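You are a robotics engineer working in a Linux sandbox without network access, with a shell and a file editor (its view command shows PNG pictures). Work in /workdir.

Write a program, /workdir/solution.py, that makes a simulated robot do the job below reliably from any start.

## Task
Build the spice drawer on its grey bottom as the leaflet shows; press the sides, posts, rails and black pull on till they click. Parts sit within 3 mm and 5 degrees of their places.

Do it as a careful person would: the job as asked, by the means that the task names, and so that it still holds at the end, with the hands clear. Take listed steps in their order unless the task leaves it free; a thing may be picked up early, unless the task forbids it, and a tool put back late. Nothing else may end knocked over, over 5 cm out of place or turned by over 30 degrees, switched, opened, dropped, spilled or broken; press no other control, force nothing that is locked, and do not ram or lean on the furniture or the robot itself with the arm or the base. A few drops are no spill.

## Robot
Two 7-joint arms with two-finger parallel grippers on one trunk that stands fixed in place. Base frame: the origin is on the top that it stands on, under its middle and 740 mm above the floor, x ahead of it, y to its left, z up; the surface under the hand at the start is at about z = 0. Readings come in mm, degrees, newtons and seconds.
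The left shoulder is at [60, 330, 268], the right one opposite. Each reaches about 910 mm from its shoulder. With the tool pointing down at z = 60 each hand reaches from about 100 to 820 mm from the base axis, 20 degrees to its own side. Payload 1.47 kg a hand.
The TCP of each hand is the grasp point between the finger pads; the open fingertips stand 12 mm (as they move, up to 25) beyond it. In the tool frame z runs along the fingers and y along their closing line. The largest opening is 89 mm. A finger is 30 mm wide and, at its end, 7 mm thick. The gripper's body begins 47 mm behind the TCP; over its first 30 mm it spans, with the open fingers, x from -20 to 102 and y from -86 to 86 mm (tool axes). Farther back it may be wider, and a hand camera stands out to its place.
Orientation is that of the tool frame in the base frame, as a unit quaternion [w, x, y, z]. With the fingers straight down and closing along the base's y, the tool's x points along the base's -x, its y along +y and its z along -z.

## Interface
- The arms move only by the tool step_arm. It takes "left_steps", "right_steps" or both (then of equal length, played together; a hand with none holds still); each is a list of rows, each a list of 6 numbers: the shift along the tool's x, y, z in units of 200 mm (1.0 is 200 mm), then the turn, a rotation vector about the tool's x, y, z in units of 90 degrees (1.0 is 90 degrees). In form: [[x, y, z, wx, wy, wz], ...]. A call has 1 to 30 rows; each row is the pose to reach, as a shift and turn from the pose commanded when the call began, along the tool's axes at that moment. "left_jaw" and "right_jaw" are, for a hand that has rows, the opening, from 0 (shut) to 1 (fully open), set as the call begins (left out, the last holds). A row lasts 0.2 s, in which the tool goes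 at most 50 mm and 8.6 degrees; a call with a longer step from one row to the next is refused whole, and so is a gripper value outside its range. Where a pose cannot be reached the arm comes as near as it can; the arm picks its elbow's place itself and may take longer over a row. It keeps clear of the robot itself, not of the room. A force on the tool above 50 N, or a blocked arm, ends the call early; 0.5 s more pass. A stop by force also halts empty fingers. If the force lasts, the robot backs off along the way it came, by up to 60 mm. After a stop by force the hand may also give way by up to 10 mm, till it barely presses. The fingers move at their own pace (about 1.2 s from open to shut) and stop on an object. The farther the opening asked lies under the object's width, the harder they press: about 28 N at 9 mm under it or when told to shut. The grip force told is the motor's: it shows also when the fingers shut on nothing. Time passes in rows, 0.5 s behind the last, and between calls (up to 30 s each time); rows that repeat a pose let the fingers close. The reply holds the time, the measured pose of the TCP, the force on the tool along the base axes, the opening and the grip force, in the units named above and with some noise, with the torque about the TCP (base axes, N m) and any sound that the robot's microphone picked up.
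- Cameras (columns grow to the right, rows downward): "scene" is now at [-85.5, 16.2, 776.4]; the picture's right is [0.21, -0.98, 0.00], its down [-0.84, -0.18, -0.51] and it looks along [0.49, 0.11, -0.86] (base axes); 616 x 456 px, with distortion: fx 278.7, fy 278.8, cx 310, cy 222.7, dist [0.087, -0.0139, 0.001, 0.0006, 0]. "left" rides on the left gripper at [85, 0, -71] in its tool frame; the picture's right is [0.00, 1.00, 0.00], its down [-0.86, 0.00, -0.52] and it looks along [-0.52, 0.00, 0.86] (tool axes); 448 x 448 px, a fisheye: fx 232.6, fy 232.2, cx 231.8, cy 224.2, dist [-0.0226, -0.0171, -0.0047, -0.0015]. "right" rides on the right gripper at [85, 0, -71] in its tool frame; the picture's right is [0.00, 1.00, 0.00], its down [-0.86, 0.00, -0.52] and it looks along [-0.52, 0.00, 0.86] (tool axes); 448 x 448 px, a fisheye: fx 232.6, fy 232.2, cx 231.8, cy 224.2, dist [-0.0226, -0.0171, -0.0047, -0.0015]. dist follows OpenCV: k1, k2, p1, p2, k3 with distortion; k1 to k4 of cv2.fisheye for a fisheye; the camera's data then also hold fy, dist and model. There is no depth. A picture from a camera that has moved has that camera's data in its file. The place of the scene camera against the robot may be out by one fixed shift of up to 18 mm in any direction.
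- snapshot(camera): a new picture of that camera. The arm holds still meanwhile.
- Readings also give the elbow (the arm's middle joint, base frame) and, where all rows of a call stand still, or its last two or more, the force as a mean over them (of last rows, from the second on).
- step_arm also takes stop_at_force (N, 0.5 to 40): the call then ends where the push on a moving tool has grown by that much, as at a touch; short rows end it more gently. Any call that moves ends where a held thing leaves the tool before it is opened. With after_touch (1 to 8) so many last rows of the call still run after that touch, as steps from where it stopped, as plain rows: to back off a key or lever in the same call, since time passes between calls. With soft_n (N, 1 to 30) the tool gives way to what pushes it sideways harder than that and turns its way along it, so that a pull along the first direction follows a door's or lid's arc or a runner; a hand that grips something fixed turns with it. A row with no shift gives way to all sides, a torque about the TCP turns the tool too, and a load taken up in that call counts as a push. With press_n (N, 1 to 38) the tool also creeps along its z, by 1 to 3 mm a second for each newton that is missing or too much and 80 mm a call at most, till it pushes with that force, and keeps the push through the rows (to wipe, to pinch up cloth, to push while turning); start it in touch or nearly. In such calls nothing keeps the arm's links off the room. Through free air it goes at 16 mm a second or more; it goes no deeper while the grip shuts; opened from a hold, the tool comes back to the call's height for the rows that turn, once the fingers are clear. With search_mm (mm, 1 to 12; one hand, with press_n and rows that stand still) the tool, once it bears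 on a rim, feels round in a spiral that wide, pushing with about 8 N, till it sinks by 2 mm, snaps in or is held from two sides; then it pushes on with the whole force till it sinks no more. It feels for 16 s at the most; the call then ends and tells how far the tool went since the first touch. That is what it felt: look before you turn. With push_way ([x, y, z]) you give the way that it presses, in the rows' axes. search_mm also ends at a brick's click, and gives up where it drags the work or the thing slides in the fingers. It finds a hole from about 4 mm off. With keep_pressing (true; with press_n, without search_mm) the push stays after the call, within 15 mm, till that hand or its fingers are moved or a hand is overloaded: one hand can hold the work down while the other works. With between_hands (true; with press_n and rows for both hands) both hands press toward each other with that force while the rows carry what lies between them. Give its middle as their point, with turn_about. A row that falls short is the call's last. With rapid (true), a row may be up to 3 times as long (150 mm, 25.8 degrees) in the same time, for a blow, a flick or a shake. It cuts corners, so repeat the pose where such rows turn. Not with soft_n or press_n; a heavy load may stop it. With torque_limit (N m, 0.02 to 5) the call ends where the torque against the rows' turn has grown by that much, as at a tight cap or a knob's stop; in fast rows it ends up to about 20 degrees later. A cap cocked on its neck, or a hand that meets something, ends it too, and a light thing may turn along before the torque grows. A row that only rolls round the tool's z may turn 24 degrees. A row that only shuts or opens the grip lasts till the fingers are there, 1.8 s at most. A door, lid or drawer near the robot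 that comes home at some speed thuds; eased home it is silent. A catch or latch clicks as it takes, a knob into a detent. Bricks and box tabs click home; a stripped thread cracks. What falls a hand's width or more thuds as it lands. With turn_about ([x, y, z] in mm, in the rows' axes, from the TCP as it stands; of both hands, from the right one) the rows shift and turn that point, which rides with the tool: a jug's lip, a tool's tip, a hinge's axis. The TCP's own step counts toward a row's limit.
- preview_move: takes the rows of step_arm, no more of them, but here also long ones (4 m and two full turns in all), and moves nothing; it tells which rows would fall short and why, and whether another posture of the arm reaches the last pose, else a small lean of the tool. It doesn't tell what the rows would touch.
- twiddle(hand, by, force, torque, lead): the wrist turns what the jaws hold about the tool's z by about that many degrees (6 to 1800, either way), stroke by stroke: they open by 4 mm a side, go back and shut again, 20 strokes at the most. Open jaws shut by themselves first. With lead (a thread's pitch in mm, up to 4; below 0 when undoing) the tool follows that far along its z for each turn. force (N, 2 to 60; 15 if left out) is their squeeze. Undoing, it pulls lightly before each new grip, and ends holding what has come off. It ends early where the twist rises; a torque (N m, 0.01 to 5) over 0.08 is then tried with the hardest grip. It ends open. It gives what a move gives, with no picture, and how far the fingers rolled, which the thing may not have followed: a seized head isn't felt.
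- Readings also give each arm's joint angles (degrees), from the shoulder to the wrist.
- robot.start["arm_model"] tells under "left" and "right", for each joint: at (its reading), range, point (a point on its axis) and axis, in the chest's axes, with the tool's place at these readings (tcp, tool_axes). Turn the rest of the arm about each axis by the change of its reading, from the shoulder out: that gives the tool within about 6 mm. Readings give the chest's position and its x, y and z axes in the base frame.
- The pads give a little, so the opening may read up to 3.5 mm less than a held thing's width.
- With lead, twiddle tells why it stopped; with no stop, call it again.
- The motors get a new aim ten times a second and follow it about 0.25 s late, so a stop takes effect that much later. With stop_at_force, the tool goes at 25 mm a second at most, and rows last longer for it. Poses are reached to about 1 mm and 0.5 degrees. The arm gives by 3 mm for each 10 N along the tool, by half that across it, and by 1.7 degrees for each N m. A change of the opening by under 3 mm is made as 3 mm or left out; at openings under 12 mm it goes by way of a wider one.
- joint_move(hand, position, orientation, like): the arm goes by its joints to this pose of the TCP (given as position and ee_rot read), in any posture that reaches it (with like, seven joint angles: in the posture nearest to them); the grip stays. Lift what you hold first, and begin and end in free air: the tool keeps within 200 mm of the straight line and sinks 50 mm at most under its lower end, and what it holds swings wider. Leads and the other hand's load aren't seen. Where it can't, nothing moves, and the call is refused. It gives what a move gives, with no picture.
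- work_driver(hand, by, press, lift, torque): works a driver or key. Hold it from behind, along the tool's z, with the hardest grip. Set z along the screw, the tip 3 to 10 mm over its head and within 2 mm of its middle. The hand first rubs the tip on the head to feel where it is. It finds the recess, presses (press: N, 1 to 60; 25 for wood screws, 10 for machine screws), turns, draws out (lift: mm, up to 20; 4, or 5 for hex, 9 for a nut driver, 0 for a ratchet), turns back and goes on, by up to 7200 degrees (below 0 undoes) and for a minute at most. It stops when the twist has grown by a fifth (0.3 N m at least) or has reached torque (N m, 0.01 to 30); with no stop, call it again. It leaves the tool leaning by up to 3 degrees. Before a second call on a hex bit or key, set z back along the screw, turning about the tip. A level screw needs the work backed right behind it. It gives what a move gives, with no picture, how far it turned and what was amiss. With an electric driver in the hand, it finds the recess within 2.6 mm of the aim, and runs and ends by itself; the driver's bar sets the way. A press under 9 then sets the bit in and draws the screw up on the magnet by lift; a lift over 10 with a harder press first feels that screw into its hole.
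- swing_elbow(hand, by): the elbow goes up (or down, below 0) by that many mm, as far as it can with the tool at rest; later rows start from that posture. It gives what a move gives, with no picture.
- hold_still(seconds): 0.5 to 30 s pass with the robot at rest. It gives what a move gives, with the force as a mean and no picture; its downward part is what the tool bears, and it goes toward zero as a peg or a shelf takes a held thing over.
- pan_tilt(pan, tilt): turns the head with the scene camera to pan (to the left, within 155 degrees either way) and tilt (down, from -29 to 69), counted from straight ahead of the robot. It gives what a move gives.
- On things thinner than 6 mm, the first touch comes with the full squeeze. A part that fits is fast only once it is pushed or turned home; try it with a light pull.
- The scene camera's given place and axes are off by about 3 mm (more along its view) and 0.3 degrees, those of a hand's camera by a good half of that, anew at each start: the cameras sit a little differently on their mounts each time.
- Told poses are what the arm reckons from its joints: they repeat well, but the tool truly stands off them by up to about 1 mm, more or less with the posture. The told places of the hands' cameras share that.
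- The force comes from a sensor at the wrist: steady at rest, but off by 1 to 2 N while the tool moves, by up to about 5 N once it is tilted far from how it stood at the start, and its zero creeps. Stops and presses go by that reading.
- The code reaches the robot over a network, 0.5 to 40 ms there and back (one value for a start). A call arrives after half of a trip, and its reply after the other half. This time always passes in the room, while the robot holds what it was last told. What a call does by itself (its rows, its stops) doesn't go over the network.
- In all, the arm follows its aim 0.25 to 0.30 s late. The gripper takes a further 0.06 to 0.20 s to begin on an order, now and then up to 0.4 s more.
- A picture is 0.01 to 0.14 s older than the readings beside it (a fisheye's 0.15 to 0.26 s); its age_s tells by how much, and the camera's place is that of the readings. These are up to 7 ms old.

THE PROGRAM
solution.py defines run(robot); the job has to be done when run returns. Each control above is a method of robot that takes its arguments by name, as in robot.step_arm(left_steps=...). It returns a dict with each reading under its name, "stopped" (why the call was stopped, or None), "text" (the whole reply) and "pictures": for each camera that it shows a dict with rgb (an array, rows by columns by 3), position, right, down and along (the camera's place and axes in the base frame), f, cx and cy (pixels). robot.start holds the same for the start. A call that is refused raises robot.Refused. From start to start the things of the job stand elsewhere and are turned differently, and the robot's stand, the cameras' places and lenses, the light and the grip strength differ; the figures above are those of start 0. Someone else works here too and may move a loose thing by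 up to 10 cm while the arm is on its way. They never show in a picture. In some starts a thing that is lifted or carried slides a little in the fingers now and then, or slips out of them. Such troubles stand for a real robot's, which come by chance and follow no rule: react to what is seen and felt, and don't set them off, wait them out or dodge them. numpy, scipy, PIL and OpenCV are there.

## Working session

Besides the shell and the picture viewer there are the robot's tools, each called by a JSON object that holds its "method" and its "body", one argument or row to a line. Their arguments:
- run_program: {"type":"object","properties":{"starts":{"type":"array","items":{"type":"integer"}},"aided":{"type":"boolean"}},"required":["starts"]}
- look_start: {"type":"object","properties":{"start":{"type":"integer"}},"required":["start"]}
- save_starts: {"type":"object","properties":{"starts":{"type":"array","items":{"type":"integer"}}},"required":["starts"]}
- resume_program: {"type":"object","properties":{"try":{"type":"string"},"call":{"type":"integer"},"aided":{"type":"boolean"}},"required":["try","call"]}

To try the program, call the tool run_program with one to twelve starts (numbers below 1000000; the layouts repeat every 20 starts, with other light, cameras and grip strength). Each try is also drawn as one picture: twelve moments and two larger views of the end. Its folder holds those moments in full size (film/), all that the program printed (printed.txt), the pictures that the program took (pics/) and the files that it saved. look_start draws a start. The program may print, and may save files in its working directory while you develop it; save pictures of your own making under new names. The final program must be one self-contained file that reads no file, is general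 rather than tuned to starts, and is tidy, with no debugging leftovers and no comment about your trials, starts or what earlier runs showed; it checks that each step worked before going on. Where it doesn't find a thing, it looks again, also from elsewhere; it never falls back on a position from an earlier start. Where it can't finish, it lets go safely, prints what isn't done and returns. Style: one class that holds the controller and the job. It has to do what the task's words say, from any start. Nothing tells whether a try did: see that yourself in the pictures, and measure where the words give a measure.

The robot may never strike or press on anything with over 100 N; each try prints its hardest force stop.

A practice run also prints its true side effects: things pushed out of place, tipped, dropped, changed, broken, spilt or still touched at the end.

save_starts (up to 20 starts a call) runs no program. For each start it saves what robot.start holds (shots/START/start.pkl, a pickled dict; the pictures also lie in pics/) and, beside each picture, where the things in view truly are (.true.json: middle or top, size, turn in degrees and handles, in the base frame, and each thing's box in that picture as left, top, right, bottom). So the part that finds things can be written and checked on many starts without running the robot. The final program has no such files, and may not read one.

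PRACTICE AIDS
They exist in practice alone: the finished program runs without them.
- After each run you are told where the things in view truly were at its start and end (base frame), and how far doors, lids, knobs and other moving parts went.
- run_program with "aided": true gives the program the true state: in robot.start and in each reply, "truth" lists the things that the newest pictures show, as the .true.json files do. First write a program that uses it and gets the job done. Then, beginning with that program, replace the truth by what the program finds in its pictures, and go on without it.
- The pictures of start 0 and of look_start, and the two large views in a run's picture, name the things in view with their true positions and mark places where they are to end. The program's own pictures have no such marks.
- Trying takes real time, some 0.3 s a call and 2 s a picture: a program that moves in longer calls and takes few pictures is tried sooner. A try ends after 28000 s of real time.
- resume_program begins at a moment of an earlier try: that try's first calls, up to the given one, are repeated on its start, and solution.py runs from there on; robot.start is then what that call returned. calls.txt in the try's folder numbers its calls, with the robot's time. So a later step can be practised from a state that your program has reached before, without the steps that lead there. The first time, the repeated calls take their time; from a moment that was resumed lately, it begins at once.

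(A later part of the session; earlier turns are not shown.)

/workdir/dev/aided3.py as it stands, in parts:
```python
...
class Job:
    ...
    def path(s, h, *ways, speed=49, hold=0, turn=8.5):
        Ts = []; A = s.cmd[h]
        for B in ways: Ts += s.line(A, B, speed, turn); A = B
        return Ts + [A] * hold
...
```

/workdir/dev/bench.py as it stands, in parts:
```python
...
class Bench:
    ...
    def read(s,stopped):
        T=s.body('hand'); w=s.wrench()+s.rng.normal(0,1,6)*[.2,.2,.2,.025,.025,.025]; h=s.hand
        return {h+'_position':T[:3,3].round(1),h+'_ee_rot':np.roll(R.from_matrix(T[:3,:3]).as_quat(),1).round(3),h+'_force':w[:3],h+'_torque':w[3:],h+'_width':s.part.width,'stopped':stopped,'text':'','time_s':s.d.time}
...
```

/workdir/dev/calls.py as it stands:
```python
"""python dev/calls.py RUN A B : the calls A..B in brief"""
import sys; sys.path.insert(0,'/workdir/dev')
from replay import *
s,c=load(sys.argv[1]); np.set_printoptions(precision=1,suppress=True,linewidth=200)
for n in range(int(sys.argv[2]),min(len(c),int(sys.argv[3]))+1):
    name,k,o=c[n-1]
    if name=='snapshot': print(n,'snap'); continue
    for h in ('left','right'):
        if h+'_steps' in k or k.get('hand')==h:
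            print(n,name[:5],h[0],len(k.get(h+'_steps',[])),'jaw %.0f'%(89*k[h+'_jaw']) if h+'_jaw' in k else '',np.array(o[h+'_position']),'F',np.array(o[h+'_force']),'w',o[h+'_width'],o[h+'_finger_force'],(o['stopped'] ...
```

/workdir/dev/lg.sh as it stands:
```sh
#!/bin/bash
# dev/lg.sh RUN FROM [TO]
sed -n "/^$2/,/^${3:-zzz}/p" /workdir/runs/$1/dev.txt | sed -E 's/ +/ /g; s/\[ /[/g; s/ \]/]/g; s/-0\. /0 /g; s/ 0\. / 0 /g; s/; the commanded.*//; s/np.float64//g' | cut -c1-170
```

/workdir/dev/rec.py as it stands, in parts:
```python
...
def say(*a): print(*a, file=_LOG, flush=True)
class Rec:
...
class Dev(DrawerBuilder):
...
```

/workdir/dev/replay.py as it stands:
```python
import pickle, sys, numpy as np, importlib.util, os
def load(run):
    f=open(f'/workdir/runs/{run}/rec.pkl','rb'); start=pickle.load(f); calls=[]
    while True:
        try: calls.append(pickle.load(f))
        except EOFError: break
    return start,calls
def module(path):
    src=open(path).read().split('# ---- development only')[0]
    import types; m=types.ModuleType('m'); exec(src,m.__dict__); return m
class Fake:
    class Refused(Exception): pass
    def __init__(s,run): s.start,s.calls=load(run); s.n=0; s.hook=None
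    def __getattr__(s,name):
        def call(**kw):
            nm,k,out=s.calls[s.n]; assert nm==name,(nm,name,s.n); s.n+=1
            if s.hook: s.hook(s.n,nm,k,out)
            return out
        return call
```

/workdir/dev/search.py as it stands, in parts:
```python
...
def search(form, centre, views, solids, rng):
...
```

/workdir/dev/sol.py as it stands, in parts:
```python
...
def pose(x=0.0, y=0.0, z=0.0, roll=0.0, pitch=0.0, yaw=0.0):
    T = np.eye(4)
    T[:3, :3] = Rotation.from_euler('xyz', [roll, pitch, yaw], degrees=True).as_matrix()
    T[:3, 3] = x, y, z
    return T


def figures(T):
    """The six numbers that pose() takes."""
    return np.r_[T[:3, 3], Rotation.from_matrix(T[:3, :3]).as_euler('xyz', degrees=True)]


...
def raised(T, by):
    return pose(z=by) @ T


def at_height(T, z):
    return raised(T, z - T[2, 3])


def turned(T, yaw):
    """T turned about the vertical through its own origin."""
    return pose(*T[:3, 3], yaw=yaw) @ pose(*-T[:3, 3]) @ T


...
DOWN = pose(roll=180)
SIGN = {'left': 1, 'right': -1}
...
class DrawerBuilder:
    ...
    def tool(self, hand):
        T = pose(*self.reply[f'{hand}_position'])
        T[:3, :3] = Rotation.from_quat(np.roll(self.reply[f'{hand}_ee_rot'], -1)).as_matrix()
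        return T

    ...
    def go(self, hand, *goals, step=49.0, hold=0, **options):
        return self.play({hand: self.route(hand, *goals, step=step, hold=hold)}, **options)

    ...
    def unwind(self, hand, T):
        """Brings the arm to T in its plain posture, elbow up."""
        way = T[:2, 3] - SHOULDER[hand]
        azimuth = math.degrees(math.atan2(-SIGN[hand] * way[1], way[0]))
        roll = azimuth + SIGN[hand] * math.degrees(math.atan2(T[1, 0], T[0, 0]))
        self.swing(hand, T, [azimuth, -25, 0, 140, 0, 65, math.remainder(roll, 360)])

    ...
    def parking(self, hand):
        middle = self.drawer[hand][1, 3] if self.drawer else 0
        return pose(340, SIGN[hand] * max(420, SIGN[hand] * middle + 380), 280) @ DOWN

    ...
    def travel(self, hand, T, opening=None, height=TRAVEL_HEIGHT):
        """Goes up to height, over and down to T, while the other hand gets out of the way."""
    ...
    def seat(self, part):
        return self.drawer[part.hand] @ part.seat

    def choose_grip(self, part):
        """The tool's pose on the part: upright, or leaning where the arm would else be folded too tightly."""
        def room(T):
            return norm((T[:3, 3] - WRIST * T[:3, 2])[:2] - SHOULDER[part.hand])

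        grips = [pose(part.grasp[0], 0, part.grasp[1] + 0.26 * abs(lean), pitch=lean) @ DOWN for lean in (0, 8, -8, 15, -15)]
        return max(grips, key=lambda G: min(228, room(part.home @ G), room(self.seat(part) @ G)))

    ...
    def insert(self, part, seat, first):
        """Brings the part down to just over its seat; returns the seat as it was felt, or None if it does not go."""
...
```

```bash
cd /workdir; cat > dev/x8.py <<'E'

def run(robot):
    b = Dev(Rec(robot)); r = b.robot
    b.drawer = dict.fromkeys(SIGN, pose(323, 220, 31))
    for hand in SIGN: b.unwind(hand, b.parking(hand))
    for p in b.parts: p.home = p.place = b.drawer[p.hand] @ p.rack
    def show(tag, ok=None):
        say(tag, ok, np.round(b.reply['right_position']), np.round(b.reply['right_joint angles']), np.round(b.reply['right_elbow']), '| L', np.round(b.reply['left_joint angles']), np.round(b.reply['left_elbow']))
    pull = b.parts[-1]; pull.grip = b.choose_grip(pull); say(figures(pull.grip @ DOWN)); show('park')
    for park in ((340, 600, 280), (250, 700, 280), (500, 560, 280), (60, 720, 330)):
        b.unwind('left', pose(*park) @ DOWN)
        for mode in ('plain', 'unwound'):
            b.unwind('right', b.parking('right'))
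            b.go('right', raised(pull.home @ pull.grip, 70), raised(pull.home @ pull.grip, 27)); show(f'{park} {mode} rack')
            T = b.seat(pull) @ pull.grip
            b.go('right', at_height(b.aim['right'], 185))
            if mode == 'unwound':
                try: b.unwind('right', at_height(pose(60, -100) @ T, 200)); show('unw')
                except robot.Refused as e: say('refused', e)
            for dx in (20, 0, -20):
                ok = b.go('right', at_height(pose(dx) @ T, 185)); show(f'  dx {dx}', ok)
                if dx == 0 and ok: show('  low', b.go('right', T)); b.go('right', at_height(T, 185))
            b.aim['right'] = b.tool('right'); b.go('right', pose(330, -100, 250) @ DOWN)
E
cat dev/sol.py dev/rec.py dev/x8.py > solution.py
```

```text
(no output)
```

{"method": "run_program", "body": {
  "starts": [12]
}}

```text
start 12: the program ran to its end; ended at 121 s after 68 calls; force stops 2, the hardest at 50 N; side effects: none; picture: runs/036_start12/film.png
truly, at the start (base frame, mm): drawer back middle [305.0, -132.0, 43.0], turned 0.0 degrees; oak drawer front middle [305.0, 649.0, 71.0], turned 180.0 degrees; oak divider middle [305.0, 452.0, 38.0], turned 0.0 degrees; oak divider middle [305.0, 492.0, 38.0], turned 0.0 degrees; oak divider middle [305.0, 532.0, 38.0], turned 0.0 degrees; walnut divider middle [305.0, -12.0, 38.0], turned 0.0 degrees; walnut divider middle [305.0, -52.0, 38.0], turned 0.0 degrees; walnut divider middle [305.0, -92.0, 38.0], turned 0.0 degrees; left drawer side middle [305.0, 410.0, 50.0], turned -90.0 degrees; right drawer side middle [305.0, 30.0, 50.0], turned -90.0 degrees; rail post middle [395.0, 585.0, 39.0], turned -90.0 degrees; rail post middle [440.0, 585.0,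 39.0], turned -90.0 degrees; rail post middle [355.0, -185.0, 39.0], turned -90.0 degrees; rail post middle [410.0, -185.0, 39.0], turned -90.0 degrees; gallery rail middle [255.0, 583.0, 34.0], turned -90.0 degrees; gallery rail middle [255.0, -232.0, 34.0], turned -90.0 degrees
truly, at the end (base frame, mm): drawer back middle [313.0, -132.0, 43.0], turned 0.0 degrees; oak drawer front middle [305.0, 649.0, 71.0], turned 180.0 degrees; oak divider middle [305.0, 452.0, 38.0], turned 0.0 degrees; oak divider middle [305.0, 492.0, 38.0], turned 0.0 degrees; oak divider middle [305.0, 532.0, 38.0], turned 0.0 degrees; walnut divider middle [305.0, -12.0, 38.0], turned 0.0 degrees; walnut divider middle [305.0, -52.0, 38.0], turned 0.0 degrees; walnut divider middle [305.0, -92.0, 38.0], turned 0.0 degrees; left drawer side middle [305.0, 410.0, 50.0], turned -90.0 degrees; right drawer side middle [305.0, 30.0, 50.0], turned -90.0 degrees; rail post middle [395.0, 585.0, 39.0], turned -90.0 degrees; rail post middle [440.0, 585.0, 39.0], turned -90.0 degrees; rail post middle [355.0, -185.0, 39.0], turned -90.0 degrees; rail post middle [410.0, -185.0, 39.0], turned -90.0 degrees; gallery rail middle [255.0, 583.0, 34.0], turned -90.0 degrees; gallery rail middle [255.0, -232.0, 34.0], turned -90.0 degrees
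```

```bash
cd /workdir; sed -E 's/ +/ /g; s/\. / /g; s/\[ /[/g; s/\.\]/]/g; s/right hand out of reach, approached as far as the arm can: //' runs/036_start12/dev.txt | cut -c1-170
```

```text
[4 0 4 -0 0 0]
park None [340 -421 280] [-17 -37 -1 141 -0 76 -18] [-68 -292 534] | L [-42 -17 -2 126 -1 71 -44] [32 307 563]
(340, 600, 280) plain rack None [241 -179 78] [10 -40 38 173 35 44 15] [-98 -326 520] | L [-42 -17 -2 126 -1 71 -44] [32 307 563]
 SHORT ['row 11 (row 11: the arm would meet the other arm; short by 12.0 mm and 3.0 degrees)']
 dx 20 False [198 204 185] [-46 -47 101 98 48 77 133] [-56 -136 461] | L [-42 -17 -2 126 -1 71 -44] [32 307 563]
 SHORT ['row 1 (row 1: the arm would meet the other arm; short by 20.0 mm and 0.0 degrees)']
 dx 0 False [197 204 185] [-46 -47 101 98 48 76 132] [-57 -136 462] | L [-42 -17 -2 126 -1 71 -44] [32 307 563]
 SHORT ['row 1 (row 1: the arm would meet the other arm; short by 20.0 mm and 0.0 degrees)']
 dx -20 False [197 204 185] [-46 -47 101 98 48 76 132] [-57 -136 462] | L [-42 -17 -2 126 -1 71 -44] [32 307 563]
(340, 600, 280) unwound rack None [241 -180 77] [11 -39 38 173 34 44 16] [-96 -327 522] | L [-42 -17 -2 126 -1 71 -44] [32 307 563]
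unw None [236 117 200] [64 4 5 118 -0 59 159] [87 -265 557] | L [-42 -17 -2 126 -1 71 -44] [32 307 563]
 SHORT ['row 3 (row 3: the arm would meet the other arm; short by 11.0 mm and 0.0 degrees)']
 dx 20 False [200 206 186] [68 18 8 101 -3 61 167] [105 -196 530] | L [-42 -17 -2 126 -1 71 -44] [32 307 563]
 SHORT ['row 1 (row 1: the arm would meet the other arm; short by 20.0 mm and 0.0 degrees)']
 dx 0 False [200 206 186] [68 18 8 101 -3 61 167] [105 -196 530] | L [-42 -17 -2 126 -1 71 -44] [32 307 564]
 SHORT ['row 1 (row 1: the arm would meet the other arm; short by 20.0 mm and 0.0 degrees)']
 dx -20 False [200 206 186] [68 18 8 101 -3 61 167] [105 -196 530] | L [-42 -17 -2 126 -1 71 -44] [32 307 563]
(250, 700, 280) plain rack None [241 -179 78] [10 -40 38 173 35 44 15] [-98 -326 520] | L [-60 -12 -2 121 -1 71 -62] [53 323 566]
 SHORT ['row 11 (row 11: the arm would meet the other arm; short by 20.0 mm and 4.0 degrees)']
 dx 20 False [198 196 185] [-44 -46 100 100 47 76 131] [-59 -142 466] | L [-60 -12 -2 121 -1 71 -62] [54 323 566]
 SHORT ['row 1 (row 1: the arm would meet the other arm; short by 20.0 mm and 0.0 degrees)']
 dx 0 False [198 196 185] [-44 -46 100 100 47 76 131] [-59 -142 466] | L [-60 -12 -2 121 -1 71 -62] [54 323 566]
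 SHORT ['row 1 (row 1: the arm would meet the other arm; short by 20.0 mm and 0.0 degrees)']
 dx -20 False [198 196 185] [-44 -46 100 100 47 76 131] [-59 -142 466] | L [-60 -12 -2 121 -1 71 -62] [54 323 566]
 STOP stopped in row 8 (right hand): the force on the tool passed its limit at 50 N (the readings are from after the stop); the commanded pose is now the measured one
(250, 700, 280) unwound rack None [238 -183 83] [10 -41 38 173 33 48 16] [-105 -326 516] | L [-60 -12 -2 121 -1 71 -62] [54 323 566]
unw None [236 116 200] [64 4 5 118 -0 59 159] [87 -265 557] | L [-60 -12 -2 121 -1 71 -62] [53 323 566]
 SHORT ['row 3 (row 3: the arm would meet the other arm; short by 11.0 mm and 0.0 degrees)']
 dx 20 False [200 206 186] [68 18 8 101 -3 61 167] [105 -197 531] | L [-60 -12 -3 121 -1 71 -62] [54 323 566]
 SHORT ['row 1 (row 1: the arm would meet the other arm; short by 20.0 mm and 0.0 degrees)']
 dx 0 False [200 206 186] [68 18 8 101 -3 61 167] [105 -197 531] | L [-60 -12 -2 121 -1 71 -62] [54 323 566]
 SHORT ['row 1 (row 1: the arm would meet the other arm; short by 20.0 mm and 0.0 degrees)']
 dx -20 False [200 206 186] [68 18 8 101 -3 61 167] [105 -197 531] | L [-60 -12 -3 121 -1 71 -62] [54 323 566]
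 STOP stopped in row 8 (right hand): the force on the tool passed its limit at 50 N (the readings are from after the stop); the commanded pose is now the measured one
(500, 560, 280) plain rack None [239 -183 83] [10 -41 38 173 33 48 16] [-105 -325 516] | L [-28 4 0 104 0 72 -28] [123 363 557]
 SHORT ['row 11 (row 11: the arm would meet the other arm; short by 24.0 mm and 5.0 degrees)']
 dx 20 False [199 192 182] [-44 -46 100 101 47 76 129] [-61 -141 464] | L [-28 4 0 104 0 72 -28] [123 363 557]
 dx 0 True [180 191 182] [-41 -44 100 103 46 74 131] [-67 -153 471] | L [-28 4 0 104 0 72 -28] [123 363 557]
 low True [179 190 127] [-44 -43 108 107 46 66 131] [-58 -146 470] | L [-28 4 0 104 0 72 -28] [123 363 557]
 SHORT ['row 1 (row 1: the arm would meet the other arm; short by 19.0 mm and 0.0 degrees)']
 dx -20 False [178 191 182] [-42 -40 103 103 42 72 134] [-54 -160 484] | L [-28 4 0 104 0 72 -28] [123 363 557]
(500, 560, 280) unwound rack None [243 -178 78] [10 -39 38 173 35 44 16] [-96 -325 521] | L [-28 4 0 104 0 72 -28] [123 363 557]
unw None [236 117 200] [63 4 5 118 -0 59 159] [87 -265 557] | L [-28 4 0 104 0 72 -28] [123 363 557]
 SHORT ['row 3 (row 3: the arm would meet the other arm; short by 20.0 mm and 0.0 degrees)']
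 dx 20 False [204 198 188] [67 17 8 103 -3 61 167] [105 -203 534] | L [-28 4 0 104 0 72 -28] [123 363 557]
 SHORT ['row 1 (row 1: the arm would meet the other arm; short by 20.0 mm and 0.0 degrees)']
 dx 0 False [204 198 188] [67 17 8 103 -3 61 167] [105 -203 534] | L [-28 4 0 104 0 72 -28] [123 363 557]
 SHORT ['row 1 (row 1: the arm would meet the other arm; short by 20.0 mm and 0.0 degrees)']
 dx -20 False [204 198 188] [67 17 8 103 -3 61 167] [105 -203 534] | L [-28 4 0 104 0 72 -28] [123 363 557]
(60, 720, 330) plain rack None [242 -178 78] [10 -39 38 173 35 44 15] [-96 -325 521] | L [-86 -17 -3 118 -1 79 -89] [54 293 563]
 SHORT ['row 11 (row 11: the arm would meet the other arm; short by 11.0 mm and 2.0 degrees)']
 dx 20 False [198 206 184] [-46 -47 101 98 48 77 133] [-55 -135 461] | L [-86 -17 -3 118 -1 79 -89] [54 293 563]
 SHORT ['row 1 (row 1: the arm would meet the other arm; short by 9.0 mm and 0.0 degrees)']
 dx 0 False [187 206 185] [-45 -45 102 99 46 75 135] [-57 -142 467] | L [-86 -17 -3 118 -1 79 -89] [54 293 563]
 SHORT ['row 1 (row 1: the arm would meet the other arm; short by 20.0 mm and 0.0 degrees)']
 dx -20 False [186 205 185] [-44 -45 102 99 46 75 135] [-57 -143 468] | L [-86 -17 -3 118 -1 79 -89] [54 293 563]
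(60, 720, 330) unwound rack None [242 -179 78] [11 -39 38 173 34 44 16] [-96 -327 522] | L [-86 -17 -3 118 -1 79 -89] [54 293 563]
unw None [236 117 200] [62 4 6 117 -0 59 159] [88 -264 557] | L [-86 -17 -3 118 -1 79 -89] [54 293 563]
 dx 20 True [197 215 185] [68 20 10 99 -4 62 168] [109 -189 526] | L [-86 -17 -3 118 -1 79 -89] [54 293 563]
 SHORT ['row 1 (row 1: the arm would meet the other arm; short by 20.0 mm and 0.0 degrees)']
 dx 0 False [197 215 185] [68 20 10 99 -4 62 168] [108 -190 526] | L [-86 -17 -3 118 -1 79 -89] [54 293 563]
 SHORT ['row 1 (row 1: the arm would meet the other arm; short by 20.0 mm and 0.0 degrees)']
 dx -20 False [197 215 185] [68 20 10 99 -4 62 168] [108 -190 526] | L [-86 -17 -3 118 -1 79 -89] [54 293 563]
```

```bash
cd /workdir; cat > dev/x8.py <<'E'

def run(robot):
    b = Dev(Rec(robot)); r = b.robot
    b.drawer = dict.fromkeys(SIGN, pose(323, 220, 31))
    for hand in SIGN: b.unwind(hand, b.parking(hand))
    for p in b.parts: p.home = p.place = b.drawer[p.hand] @ p.rack
    def show(tag, ok=None, T=None):
        say(tag, ok, np.round(b.reply['right_position']), None if T is None else (b.tool('right') - T)[:3, 3].round(), np.round(b.reply['right_joint angles']))
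        if not ok: b.aim['right'] = b.tool('right')
    pull = b.parts[-1]
    for x, lean in ((4, 15), (4, 22), (20, 15), (20, 22), (30, 8), (4, 30)):
        pull.grip = pose(x, 0, 4 + .26 * lean, pitch=lean) @ DOWN
        b.go('right', pose(330, -100, 250) @ DOWN); b.unwind('right', b.parking('right'))
        b.travel('right', raised(pull.home @ pull.grip, 35)); show(f'x {x} lean {lean} rack', True)
        T = b.seat(pull) @ pull.grip
        b.go('right', at_height(b.aim['right'], 185))
        for tag, G in (('over+20', turned(at_height(pose(20) @ T, 185), 6)), ('over', at_height(T, 185)), ('low', T), ('low-8', pose(-8, 5) @ T), ('low-20', pose(-20, 5) @ T)):
            show('   ' + tag, b.go('right', G, hold=1), G)
        b.go('right', at_height(b.aim['right'], 200))
E
cat dev/sol.py dev/rec.py dev/x8.py > solution.py
```

```text
(no output)
```

{"method": "run_program", "body": {
  "starts": [12]
}}

```text
start 12: the program ran to its end; ended at 109 s after 62 calls; force stops 0; side effects: none; picture: runs/037_start12/film.png
truly, at the start (base frame, mm): drawer back middle [305.0, -132.0, 43.0], turned 0.0 degrees; oak drawer front middle [305.0, 649.0, 71.0], turned 180.0 degrees; oak divider middle [305.0, 452.0, 38.0], turned 0.0 degrees; oak divider middle [305.0, 492.0, 38.0], turned 0.0 degrees; oak divider middle [305.0, 532.0, 38.0], turned 0.0 degrees; walnut divider middle [305.0, -12.0, 38.0], turned 0.0 degrees; walnut divider middle [305.0, -52.0, 38.0], turned 0.0 degrees; walnut divider middle [305.0, -92.0, 38.0], turned 0.0 degrees; left drawer side middle [305.0, 410.0, 50.0], turned -90.0 degrees; right drawer side middle [305.0, 30.0, 50.0], turned -90.0 degrees; rail post middle [395.0, 585.0, 39.0], turned -90.0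 degrees; rail post middle [440.0, 585.0, 39.0], turned -90.0 degrees; rail post middle [355.0, -185.0, 39.0], turned -90.0 degrees; rail post middle [410.0, -185.0, 39.0], turned -90.0 degrees; gallery rail middle [255.0, 583.0, 34.0], turned -90.0 degrees; gallery rail middle [255.0, -232.0, 34.0], turned -90.0 degrees
truly, at the end (base frame, mm): drawer back middle [313.0, -133.0, 43.0], turned 0.0 degrees; oak drawer front middle [305.0, 649.0, 71.0], turned 180.0 degrees; oak divider middle [305.0, 452.0, 38.0], turned 0.0 degrees; oak divider middle [305.0, 492.0, 38.0], turned 0.0 degrees; oak divider middle [305.0, 532.0, 38.0], turned 0.0 degrees; walnut divider middle [305.0, -12.0, 38.0], turned 0.0 degrees; walnut divider middle [305.0, -52.0, 38.0], turned 0.0 degrees; walnut divider middle [305.0, -92.0, 38.0], turned 0.0 degrees; left drawer side middle [305.0, 410.0, 50.0], turned -90.0 degrees; right drawer side middle [305.0, 30.0, 50.0], turned -90.0 degrees; rail post middle [395.0, 585.0, 39.0], turned -90.0 degrees; rail post middle [440.0, 585.0, 39.0], turned -90.0 degrees; rail post middle [355.0, -185.0, 39.0], turned -90.0 degrees; rail post middle [410.0, -185.0, 39.0], turned -90.0 degrees; gallery rail middle [255.0, 583.0, 34.0], turned -90.0 degrees; gallery rail middle [255.0, -232.0, 34.0], turned -90.0 degrees
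```

```bash
cd /workdir; sed -E 's/ +/ /g; s/\. / /g; s/\[ /[/g; s/\.\]/]/g; s/right hand out of reach, approached as far as the arm can: //' runs/037_start12/dev.txt | grep -v SHORT | cut -c1-170
```

```text
x 4 lean 15 rack True [240 -180 85] None [-0 -27 36 163 28 56 11]
 over+20 True [197 214 180] [1 -2 -5] [-39 -37 102 112 54 57 124]
 over False [184 214 180] [8 -2 -5] [-36 -38 100 113 54 56 129]
 low False [183 215 176] [7 -1 42] [-36 -38 101 113 54 56 129]
 low-8 False [183 214 176] [15 -6 42] [-36 -38 101 113 54 56 129]
 low-20 False [183 214 176] [27 -6 42] [-36 -38 101 113 54 56 129]
x 4 lean 22 rack True [239 -181 87] None [-2 -20 33 158 24 61 11]
 over+20 True [198 216 180] [2 0 -5] [-40 -27 108 118 52 44 123]
 over True [178 216 179] [2 0 -6] [-33 -28 104 120 52 41 131]
 low True [178 215 131] [2 -1 -5] [-39 -31 113 122 60 37 125]
 low-8 True [172 220 131] [4 -1 -5] [-39 -32 113 121 60 37 126]
 low-20 False [172 220 131] [16 -1 -5] [-39 -32 113 121 60 37 126]
x 20 lean 15 rack True [255 -181 85] None [-0 -23 33 160 25 55 12]
 over+20 True [197 198 181] [1 -2 -4] [-36 -34 100 116 51 54 124]
 over True [177 198 182] [1 -2 -3] [-30 -35 97 117 52 53 132]
 low True [176 198 130] [0 -2 -4] [-36 -38 105 120 58 48 128]
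 low-8 True [169 203 130] [1 -2 -4] [-35 -38 106 119 58 48 129]
 low-20 False [169 203 130] [13 -2 -4] [-35 -38 106 119 58 48 129]
x 20 lean 22 rack True [256 -180 86] None [-2 -16 32 156 22 60 12]
 over+20 True [196 198 180] [0 -2 -5] [-35 -22 104 122 49 41 123]
 over True [177 198 181] [1 -2 -4] [-28 -24 100 124 49 39 132]
 low True [176 197 131] [0 -3 -5] [-37 -27 111 126 58 34 125]
 low-8 True [168 202 131] [0 -2 -5] [-36 -28 112 125 58 34 126]
 low-20 True [156 203 131] [0 -2 -5] [-34 -27 112 126 57 33 128]
x 30 lean 8 rack True [265 -180 84] None [0 -28 36 164 27 49 12]
 over+20 True [196 189 181] [0 -1 -4] [-37 -40 98 111 50 64 126]
 over True [177 188 181] [1 -2 -4] [-33 -41 96 113 50 64 133]
 low True [176 188 129] [0 -2 -3] [-36 -42 103 116 54 57 131]
 low-8 False [172 191 128] [4 -4 -4] [-36 -43 103 115 54 57 131]
 low-20 False [172 190 128] [16 -4 -4] [-36 -43 103 115 54 57 131]
x 4 lean 30 rack True [238 -182 88] None [-3 -11 30 153 20 66 12]
 over+20 True [198 216 180] [2 -0 -5] [19 12 56 128 7 18 149]
 over True [178 216 181] [2 0 -4] [27 9 50 131 2 15 164]
 low True [178 216 134] [2 -0 -4] [39 14 38 133 -5 8 168]
 low-8 True [170 221 134] [2 0 -4] [42 15 35 132 -6 8 170]
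 low-20 True [158 220 134] [2 -0 -4] [47 14 32 133 -4 7 170]
```

```bash
cd /workdir; dev/lg.sh 035_start55 "walnut divider 1" "walnut divider 2" | cut -c1-130; dev/lg.sh 035_start55 "FASTEN 0" | head -50 | cut -c1-110
```

```text
walnut divider 1 651.5 #474
 fit locate [0.03 -0.1 -0.05 0 0. 0.09] 0.90 50
 TRUE walnut divider [1. -1.7 -28.] tilt 4
 fit see_drawer [-0.21 -0.28 0.62 0.06 0.01 0.16] 0.89 294
 fit see_drawer [0.05 -0.01 0.05 0 0. 0.03] 0.89 169
 #491 insert err [0.14 -0.14 0.19 0 0. 0.06] [-0.1 -0.3 0.]
 #492 g56 aim -3.0 0.0 0.0 6.0 -1.1 | is -3.1 0.6 0.2 6.1 0.2 | F 1.3 0.4 0.1 -0.2 0.3
 heard pop 671.8
 #493 g56 aim -2.7 0.1 0.0 6.0 -3.3 | is -3.4 -0.9 -0.6 6.1 -2.5 | F 0.2 -0.0 0.1 -0.1 0.1
 heard snap 672.5
 #494 g56 aim -2.6 0.1 0.0 6.0 -5.5 | is -2.6 0.0 -0.3 5.8 -4.7 | F -0.4 0.0 0.2 -0.3 0.3
 heard pop 673.3
 #495 g56 aim 0.1 0.1 0.0 -1.1 -5.5 | is -0.6 0.6 0.3 -1.2 -5.2 | F -1.1 0.0 -0.0 -0.1 0.4
 #496 g56 aim -0.2 0.1 0.0 -3.3 -5.5 | is -0.2 0.6 0.2 -3.0 -5.3 | F -0.5 -0.0 0.0 -0.0 0.4
 #497 g56 aim -0.3 0.1 0.0 -5.5 -5.5 | is -0.2 -0.0 -0.4 -6.1 -5.1 | F 0.1 0.5 0.4 0.2 0.2
 #499 g45 aim 0.0 0.0 0.0 -1.1 -1.1 | is -0.4 -0.2 -0.3 -1.2 -0.7 | F -0.1 0.1 0.4 -0.1 0.4
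 #500 g45 aim -0.0 0.0 0.0 -3.3 -3.3 | is -0.5 0.0 -0.1 -3.6 -3.1 | F -0.4 0.0 0.1 -0.6 0.6
 #501 g45 aim -0.1 0.0 0.0 -5.5 -5.5 | is -0.2 0.0 -0.1 -6.0 -5.5 | F -0.2 0.1 0.2 -0.1 0.1
 heard pop 679.1
 #503 g22.5 aim 0.0 0.0 0.0 -1.1 -1.1 | is -1.0 0.3 0.1 0.2 0.0 | F -2.4 0.1 -0.0 1.1 -0.1
 #504 g22.5 aim -0.6 0.0 0.0 -3.3 -3.3 | is -1.2 0.2 -0.0 -3.1 -3.1 | F -1.5 -0.0 0.3 0.6 -0.1
 #505 g22.5 aim -1.0 0.0 0.0 -5.5 -5.5 | is -1.2 0.4 0.2 -5.7 -5.6 | F -1.0 0.1 0.1 0.2 0.0
 felt [-1.68 0.18 0 0. 0 0.] grip [29.21 0 -8.15 0 0 0.]
 #508 press [0.1 0.9 1.5] [-1. -3.8 6.8]
 fit see_drawer [0.18 0.31 -0.01 0.02 -0.01 0.17] 0.74 261
 fit see_drawer [-0.07 0 0.02 0 0. 0.02] 0.68 156
 fit check [-0.21 0.03 -0.47 0 -0.02 -0.17] 0.88 50
walnut divider 2 688.4 #513
FASTEN 0 217.9 #117
 fastened True 0
 fit locate [-0.16 0.04 -0.28 0 0. 0.07] 0.79 78
 TRUE left drawer side [0 0.1 -32.3] tilt 1
 fit see_drawer [-0.44 -0.54 0.15 -0.01 0 0.14] 0.88 63
 fit see_drawer [0 0.01 0 0 0 0.] 0.89 61
 #134 insert err [0.09 0.12 -0.21 0 0. -0.29] [0.1 -0.2 0.1]
 #136 press [0.2 0.2 -1.7] [0.2 -0.3 0.1]
 #137 press [0 0.3 -4.2] [0. -0.2 0.2]
 #138 press [-0.1 0 -6.4] [0.2 -0.1 0.2]
 #139 press [0.3 0.3 -8.2] [0.4 -0.2 0.3]
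 felt [0.29 0.32 0 0. 0 0.] grip [-0.15 0 -0.23 0 0 0.]
 #141 press [0.5 0.1 0.4] [-2.2 -0.5 5.6]
 #142 press [0.3 0 0.3] [-1.1 0.2 11.5]
 heard snap 243.4
 #143 press [-0.2 -0.4 -0.9] [-2.1 -1.4 18.5]
right side 246.7 #146
 fit locate [1.11 -0.61 -0.2 0 0. 0.08] 0.87 78
 fit calibrate_on [-0.29 -0.47 0.19 0 -0.03 -0.06] 0.78 41
 mount right [-0.83 0.25 1.37 -0.13 0.25 0.04]
 TRUE right drawer side [-2.2 -0.3 -32.1] tilt 0
 fit see_drawer [-0.09 -0.11 -0.09 0 0 0.16] 0.91 50
 fit see_drawer [-0.01 -0.01 -0.01 0 0 0.01] 0.89 48
 #164 insert err [-0.32 -0.38 0.19 -0.11 -0.23 0.02] [0 -0.4 0.1]
 #166 press [0.4 0.1 -1.3] [0.2 0.3 0.2]
 #167 press [0.5 -0.4 -4.3] [0.2 0.2 -0.2]
 #168 press [0.4 -0.2 -5.4] [0.3 0.5 0.]
 #169 press [0.5 -0.5 -7.7] [0.3 0.3 0.1]
 felt [0.48 -0.47 0 0. 0 0.] grip [0 0 0.1 0 0 0.]
 #171 press [0. 0.4 0.2] [-0.6 -0.9 5.9]
 #172 press [0. -0.1 -0.] [-0.7 0.5 13.4]
 heard snap 272.4
 #173 press [0. 0.1 -0.8] [0.7 1.4 14.5]
FASTEN 2 276.1 #176
 fastened True 2
back 276.1 #176
 straightened [-17. -37. -1. 141. 0 76. -17.]
 fit locate [1.9 -0.24 0.09 0 0. 0.08] 0.91 62
 TRUE drawer back [-0.3 -0.9 -27.5] tilt 0
 fit see_drawer [0.13 -0.54 0.17 0.01 0 -0.1] 0.89 73
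 fit see_drawer [-0.15 0.02 -0.01 0 0. 0.01] 0.89 33
 #195 insert err [0.19 -0.04 -0.48 0.16 0 -0.09] [-0.1 0.4 0.3]
 #196 g56 aim -1.1 0.0 0.0 6.0 -1.1 | is -1.2 -0.6 -0.3 6.2 -1.3 | F 0.3 0.0 -0.0 0.2 -0.3
 #197 g56 aim -1.0 0.0 0.0 6.0 -3.3 | is -1.2 -0.1 0.1 6.6 -2.6 | F 0.2 0.2 0.1 0.4 0.0
 #198 g56 aim -1.0 0.0 0.0 6.0 -5.5 | is -1.5 -0.2 0.1 7.1 -4.5 | F 0.0 0.0 -0.0 -0.0 0.0
 #199 g56 aim 0.1 0.0 0.0 -1.1 -5.5 | is -0.5 -0.0 0.3 -0.6 -5.3 | F -0.0 0.1 0.1 0.3 -0.2
 heard pop 303.5
 #200 g56 aim 0.1 0.0 0.0 -3.3 -5.5 | is 0.0 0.2 0.5 -3.2 -5.6 | F -0.1 0.1 0.1 0.1 -0.2
 heard snap 304.2
 #201 g56 aim 0.1 0.0 0.0 -5.5 -5.5 | is -0.1 -0.1 0.6 -5.0 -5.4 | F 0.1 0.0 0.1 0.1 -0.3
```

```bash
cd /workdir; awk '/^FASTEN 0/ {n++} n==2' runs/035_start55/dev.txt | sed -E 's/ +/ /g; s/\[ /[/g' | awk '/push_home/ {if (l) print l; l=$0; next} /press/ {p=$0; l2=p; next2=1} /heard/ {print l, "::", l2; l=""; print} /fastened/ {print l, l2; exit} {if ($0 ~ /press/) last=$0} ' | head; awk '/^FASTEN 0/ {n++} n==2' runs/035_start55/dev.txt | sed -E 's/ +/ /g; s/\[ /[/g' | grep -B1 -E "push_home|fastened" | grep -v '^--' | head -24; python - <<'E'
import sys; sys.path.insert(0,'dev')
from replay import *
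s,c=load('035_start55')
for i,(n,k,o) in enumerate(c):
    if n=='snapshot' and 470<i<900 and o.get('truth'):
        t={x['name']:(np.round(x['centre'],1).tolist(),x.get('tilt')) for x in o['truth'] if 'side' in x['name'] or 'back' in x['name'] or 'front' in x['name']}
        if i in (477,484,511,516,523,550,560,575,630,690) or i>730 or i%9==0: print(i+1,t)
E
```

```text
 push_home left side (14,) 0 ::  #754 press [0.3 -0.5 -5.2] [-1. 0.9 11.1]
 heard snap 1260.6
 ::  #755 press [0.3 -0.5 -5.2] [-3.1 -1.5 15.8]
 heard pop 1262.7
 push_home right side (14,) 0
 push_home left side (20,) 0
 push_home right side (20,) 0
 push_home left side (14,) 0
 push_home right side (14,) 0
 push_home left side (32,) 0
FASTEN 0 1252.7 #749
 push_home left side (14,) 0
 #763 press [-0. -0.1 -4. ] [-0.7 -0.3 14. ]
 push_home right side (14,) 0
 #770 press [0.3 0.7 1.9] [-0.1 -0.6 14.7]
 push_home left side (20,) 0
 #778 press [0.1 -0.1 1.5] [-1.2 0.4 20.5]
 push_home right side (20,) 0
 #785 press [-0.4 1.1 1.7] [-0.6 -0.1 20. ]
 push_home left side (14,) 0
 #793 press [-0.1 -0.7 1.1] [-1.8 -1.4 15. ]
 push_home right side (14,) 0
 #799 press [0.2 0.6 1.7] [-0.5 -1.1 14.6]
 push_home left side (32,) 0
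 #808 press [-0. -1.6 0.9] [-3. -1.7 34.9]
 push_home right side (32,) 0
 #816 press [0.5 0. 1.5] [-1. -5.4 31.3]
 push_home left side (20,) 0
 #823 press [-0.2 -0.8 1.1] [-3.1 -0.6 21.4]
 push_home right side (20,) 0
 #830 press [0.2 0.3 1.9] [0.4 -3.2 21.6]
 fastened False 0
517 {'drawer back': ([441.0, 170.0, 59.0], 0), 'oak drawer front': ([192.0, 169.0, 74.0], 1), 'left drawer side': ([323.0, 295.0, 54.0], 1), 'right drawer side': ([323.0, 45.0, 54.0], 1)}
523 {'drawer back': ([441.0, 170.0, 59.0], 0), 'oak drawer front': ([192.0, 169.0, 74.0], 1), 'left drawer side': ([323.0, 295.0, 54.0], 1), 'right drawer side': ([323.0, 45.0, 54.0], 1)}
561 {'drawer back': ([441.0, 170.0, 59.0], 0), 'oak drawer front': ([192.0, 169.0, 74.0], 1), 'left drawer side': ([323.0, 294.0, 54.0], 1), 'right drawer side': ([323.0, 45.0, 54.0], 1)}
576 {'drawer back': ([441.0, 170.0, 59.0], 0), 'oak drawer front': ([192.0, 169.0, 74.0], 1), 'left drawer side': ([323.0, 294.0, 54.0], 1), 'right drawer side': ([323.0, 45.0, 54.0], 1)}
586 {'drawer back': ([441.0, 170.0, 59.0], 0), 'oak drawer front': ([192.0, 169.0, 74.0], 1), 'left drawer side': ([323.0, 294.0, 54.0], 1), 'right drawer side': ([323.0, 45.0, 54.0], 1)}
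604 {'drawer back': ([441.0, 170.0, 59.0], 0), 'oak drawer front': ([192.0, 169.0, 74.0], 1), 'left drawer side': ([323.0, 294.0, 54.0], 1), 'right drawer side': ([323.0, 45.0, 54.0], 1)}
640 {'drawer back': ([441.0, 170.0, 59.0], 0), 'oak drawer front': ([192.0, 169.0, 74.0], 1), 'left drawer side': ([323.0, 294.0, 54.0], 0), 'right drawer side': ([323.0, 46.0, 54.0], 0)}
676 {'drawer back': ([441.0, 171.0, 59.0], 0), 'oak drawer front': ([192.0, 171.0, 74.0], 1), 'left drawer side': ([323.0, 294.0, 54.0], 0), 'right drawer side': ([323.0, 46.0, 54.0], 0)}
694 {'drawer back': ([441.0, 171.0, 59.0], 0), 'oak drawer front': ([192.0, 171.0, 74.0], 1), 'left drawer side': ([323.0, 294.0, 54.0], 0), 'right drawer side': ([323.0, 46.0, 54.0], 0)}
712 {'drawer back': ([441.0, 171.0, 59.0], 0), 'oak drawer front': ([192.0, 171.0, 74.0], 1), 'left drawer side': ([323.0, 294.0, 54.0], 0), 'right drawer side': ([323.0, 46.0, 54.0], 0)}
836 {'drawer back': ([443.0, 171.0, 59.0], 2), 'oak drawer front': ([195.0, 174.0, 75.0], 2), 'left drawer side': ([325.0, 297.0, 60.0], 3), 'right drawer side': ([325.0, 48.0, 60.0], 2)}
842 {'drawer back': ([443.0, 171.0, 59.0], 2), 'oak drawer front': ([195.0, 174.0, 75.0], 2), 'left drawer side': ([325.0, 297.0, 60.0], 3), 'right drawer side': ([325.0, 48.0, 60.0], 2)}
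```

```bash
cd /workdir; python dev/calls.py 035_start55 750 771 | cut -c1-140; python - <<'E'
import sys; sys.path.insert(0,'dev')
from replay import *
s,c=load('035_start55')
for i,(n,k,o) in enumerate(c):
    if n=='snapshot' and 715<i<840 and o.get('truth'):
        print(i+1,[(x['name'][:9],np.round(x['centre']).tolist(),x.get('tilt')) for x in o['truth'] if 'post' not in x['name'] and 'rail' not in x['name']])
E
```

```text
750 step_ l 10 jaw 0 [322.8 295.1 120.4] F [-0.7 -0.7  0.8] w 0.0 22.9  
751 step_ l 3  [324.1 294.5 115. ] F [-0.4 -0.8  0.5] w 0.0 22.3  
752 step_ l 2  [323.1 294.2 112.8] F [-0.6 -0.6  0.9] w 0.0 22.5  
753 step_ l 2  [323.7 294.  111.4] F [-1.9 -0.2  3.8] w 0.0 21.7  
754 step_ l 3  [323.7 294.1 111.4] F [-1.2  0.2 11.2] w 0.0 22.2  
755 step_ l 1  [323.7 294.1 111.4] F [-3.2 -2.2 15.9] w 0.0 22.5  snap
756 step_ l 2  [323.8 294.  111.5] F [ 0.2 -1.5  4.4] w 0.0 21.6  
757 step_ l 3  [324.  294.5 122.5] F [-0.4 -0.6  0.7] w 0.0 22.9  pop
758 step_ l 7 jaw 0 [454.2 294.  120.5] F [-0.2 -0.8  0.4] w 0.0 22.4  
759 step_ l 3  [453.  294.9 114.5] F [-0.2 -0.6  0.8] w 0.0 22.5  
760 step_ l 2  [452.4 294.5 112.4] F [-0.3 -0.8  0.7] w 0.0 22.6  
761 step_ l 2  [453.5 294.3 112.6] F [-2.1 -1.7  7.9] w 0.0 22.1  
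762 step_ l 3  [453.3 294.4 112.7] F [ 0.7 -2.5 11.6] w 0.0 22.5  
763 step_ l 1  [453.4 294.4 112.6] F [-0.6 -0.7 14.1] w 0.0 22.6  
764 step_ l 2  [453.4 294.4 112.7] F [ 0.5 -2.1  5.1] w 0.0 22.6  
765 step_ l 3  [453.3 294.5 122.5] F [-0.4 -0.7  0.6] w 0.0 23.0  
766 step_ l 9  [341.1 549.8 279.3] F [-0.4 -0.9  0.4] w 0.0 22.8  
767 step_ r 14 jaw 0 [324.2  46.1 121. ] F [0.5 0.3 1.5] w 0.0 22.5  
768 step_ r 4  [324.7  46.5 118.4] F [ 0.2 -0.6  9.8] w 0.0 22.5  
769 step_ r 2  [324.6  46.4 118.3] F [ 1.6  0.9 13. ] w 0.0 22.6  
770 step_ r 1  [324.7  46.4 118.3] F [ 1.1  0.1 15.4] w 0.0 22.5  
771 step_ r 2  [324.7  46.4 118.4] F [1.2 0.9 5.8] w 0.0 22.8  
718 [('drawer ba', [441.0, 171.0, 59.0], 0), ('oak drawe', [192.0, 171.0, 74.0], 1), ('oak divid', [323.0, 112.0, 54.0], 0), ('oak divid', [323.0, 171.0, 54.0], 0), ('oak divid', [323.0, 229.0, 54.0], 0), ('walnut di', [379.0, 171.0, 54.0], 0), ('walnut di', [323.0, 171.0, 54.0], 0), ('walnut di', [380.0, 0.0, 296.0], 90), ('left draw', [323.0, 294.0, 54.0], 0), ('right dra', [323.0, 46.0, 54.0], 0)]
836 [('drawer ba', [443.0, 171.0, 59.0], 2), ('oak drawe', [195.0, 174.0, 75.0], 2), ('oak divid', [324.0, 114.0, 55.0], 1), ('oak divid', [324.0, 172.0, 55.0], 1), ('oak divid', [324.0, 231.0, 55.0], 1), ('walnut di', [380.0, 172.0, 54.0], 1), ('walnut di', [324.0, 173.0, 54.0], 1), ('walnut di', [304.0, -141.0, 38.0], 0), ('left draw', [325.0, 297.0, 60.0], 3), ('right dra', [325.0, 48.0, 60.0], 2)]
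```

```bash
cd /workdir; cat > dev/sl.py <<'E'
import glob,re,sys,numpy as np,collections
nom={'side':(0,0,-32.3),'back':(0,0,-28),'front':(0,-8.8,-51.5),'oak':(0,0,-22.5),'walnut':(0,0,-22.5),'post':(0,0,-20),'rail':(0,0,-6.5),'pull':(0,0,-7.2)}
N=collections.Counter(); 
for d in sorted(glob.glob(sys.argv[1])):
    name=None; out=[]; first=False; L=open(d+'/dev.txt').read().split('\n'); n=0
    for i,l in enumerate(L):
        if re.match(r'[a-z]',l) and '#' in l: name=re.sub(r' [\d.]+ #.*','',l); first=True
        if 'DROPPED' in l or 'retrieve' in l: first=False
        m=re.match(r'\s+TRUE (.*) \[(.*)\] tilt (\w+)',l)
        if m and first:
            first=False; k=next(k for k in ('side','back','front','oak','walnut','post','rail','pull') if k in name)
            if k not in m[1].replace('oak drawer','') : continue
            e=np.array(m[2].split(),float)-nom[k]; N[k]+=1; n+=1
            if abs(e[0])>3 or abs(e[2])>2.5 or int(m[3])>=2:
                rest=[]
                for x in L[i+1:]:
                    if re.match(r'[a-z]',x): break
                    rest.append(x)
                r=' '.join(rest); s=re.search(r'SLID by touch ([\d.]+)',r)
                out.append('%s(%.0f,%.0f,t%s%s%s%s)'%(k,e[0],e[2],m[3],' s'+s[1] if s else '',' FAIL'*r.count('felt None'),' P'*r.count('pop'))); N[k+'*']+=1
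    print(d[5:],n,*out)
print(sorted(N.items()))
E
python dev/sl.py 'runs/0[23][4-7]_start*' | awk '$2>0'
```

```text
025_start41 16
025_start42 16 oak(-2,-3,t0) oak(-2,-4,t1 s4.2) walnut(0,-4,t3 s8.9) walnut(-0,-4,t4) rail(1,-18,t1 s18.6)
025_start43 16 front(2,-4,t0 s4.0 P)
025_start44 11
025_start45 16
025_start46 16
025_start47 16 post(-2,-0,t2 P)
025_start48 1
025_start49 16
025_start50 17 walnut(1,-3,t2 P) walnut(0,-4,t3)
025_start51 16 side(1,-4,t1 s3.5) back(0,-6,t1 s4.5 P) oak(0,-6,t0 s6.8)
025_start52 13 post(-3,1,t1 P)
027_start53 16
027_start54 16
027_start55 5 side(-0,-7,t0 s6.7)
027_start56 16
027_start57 13 oak(0,-4,t0 s3.9) walnut(-0,-4,t3)
027_start58 15 side(-0,-3,t0) front(-1,-6,t1 s5.0 P P) walnut(0,-3,t2 s5.5)
027_start59 16 walnut(-2,-17,t1 s16.2)
027_start60 16 front(-0,-6,t1 s4.7 P) oak(-0,-14,t0 s13.7 FAIL) walnut(-0,-2,t2 s5.8) walnut(0,-3,t3 s7.4 P)
027_start61 16 walnut(0,-3,t2 s6.4 P P P) post(-4,0,t1 P)
027_start62 16 walnut(0,-3,t3 s7.4 P)
034_start140 17 walnut(-4,-0,t0 FAIL)
034_start142 15 oak(-1,-5,t0 s5.4)
034_start144 17 side(2,-18,t1 s18.7) walnut(1,-5,t4 P) walnut(1,-3,t2)
034_start151 16 post(-0,-0,t2)
034_start153 16
034_start23 16 front(0,-5,t1 s5.2 P) walnut(-1,-16,t0 s14.9 P) pull(1,-4,t1 s4.1 P P)
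034_start37 16 back(0,-6,t0 s5.0 P P) post(-4,0,t1 P P)
034_start43 16 side(0,-6,t1 s7.5) front(2,-6,t1 s5.8 P P P) oak(-0,-5,t0 s4.2) oak(-0,-6,t0 s6.5)
034_start48 15 back(-0,-3,t0 P) front(7,0,t3 s5.2 FAIL FAIL P P) walnut(1,-16,t0 s14.9)
034_start55 4 front(8,-4,t3 FAIL FAIL)
034_start57 16
034_start58 16 oak(-0,-6,t0 s6.4) oak(-1,-5,t0 s4.9) walnut(1,-4,t3 s9.5 P) walnut(1,-4,t2 s6.1) rail(-1,-3,t0 FAIL FAIL)
035_start160 4 oak(-0,-9,t4 s7.5 FAIL FAIL FAIL FAIL FAIL FAIL)
035_start161 1
035_start164 10
035_start166 3
035_start168 5
035_start171 3
035_start172 11
035_start173 10
035_start177 3
035_start179 10
035_start55 8 oak(-1,-17,t0 s15.7) walnut(1,-6,t4 P P P)
[('back', 41), ('back*', 3), ('front', 36), ('front*', 7), ('oak', 111), ('oak*', 12), ('post', 131), ('post*', 5), ('pull', 5), ('pull*', 1), ('rail', 56), ('rail*', 2), ('side', 81), ('side*', 5), ('walnut', 102), ('walnut*', 19)]
```

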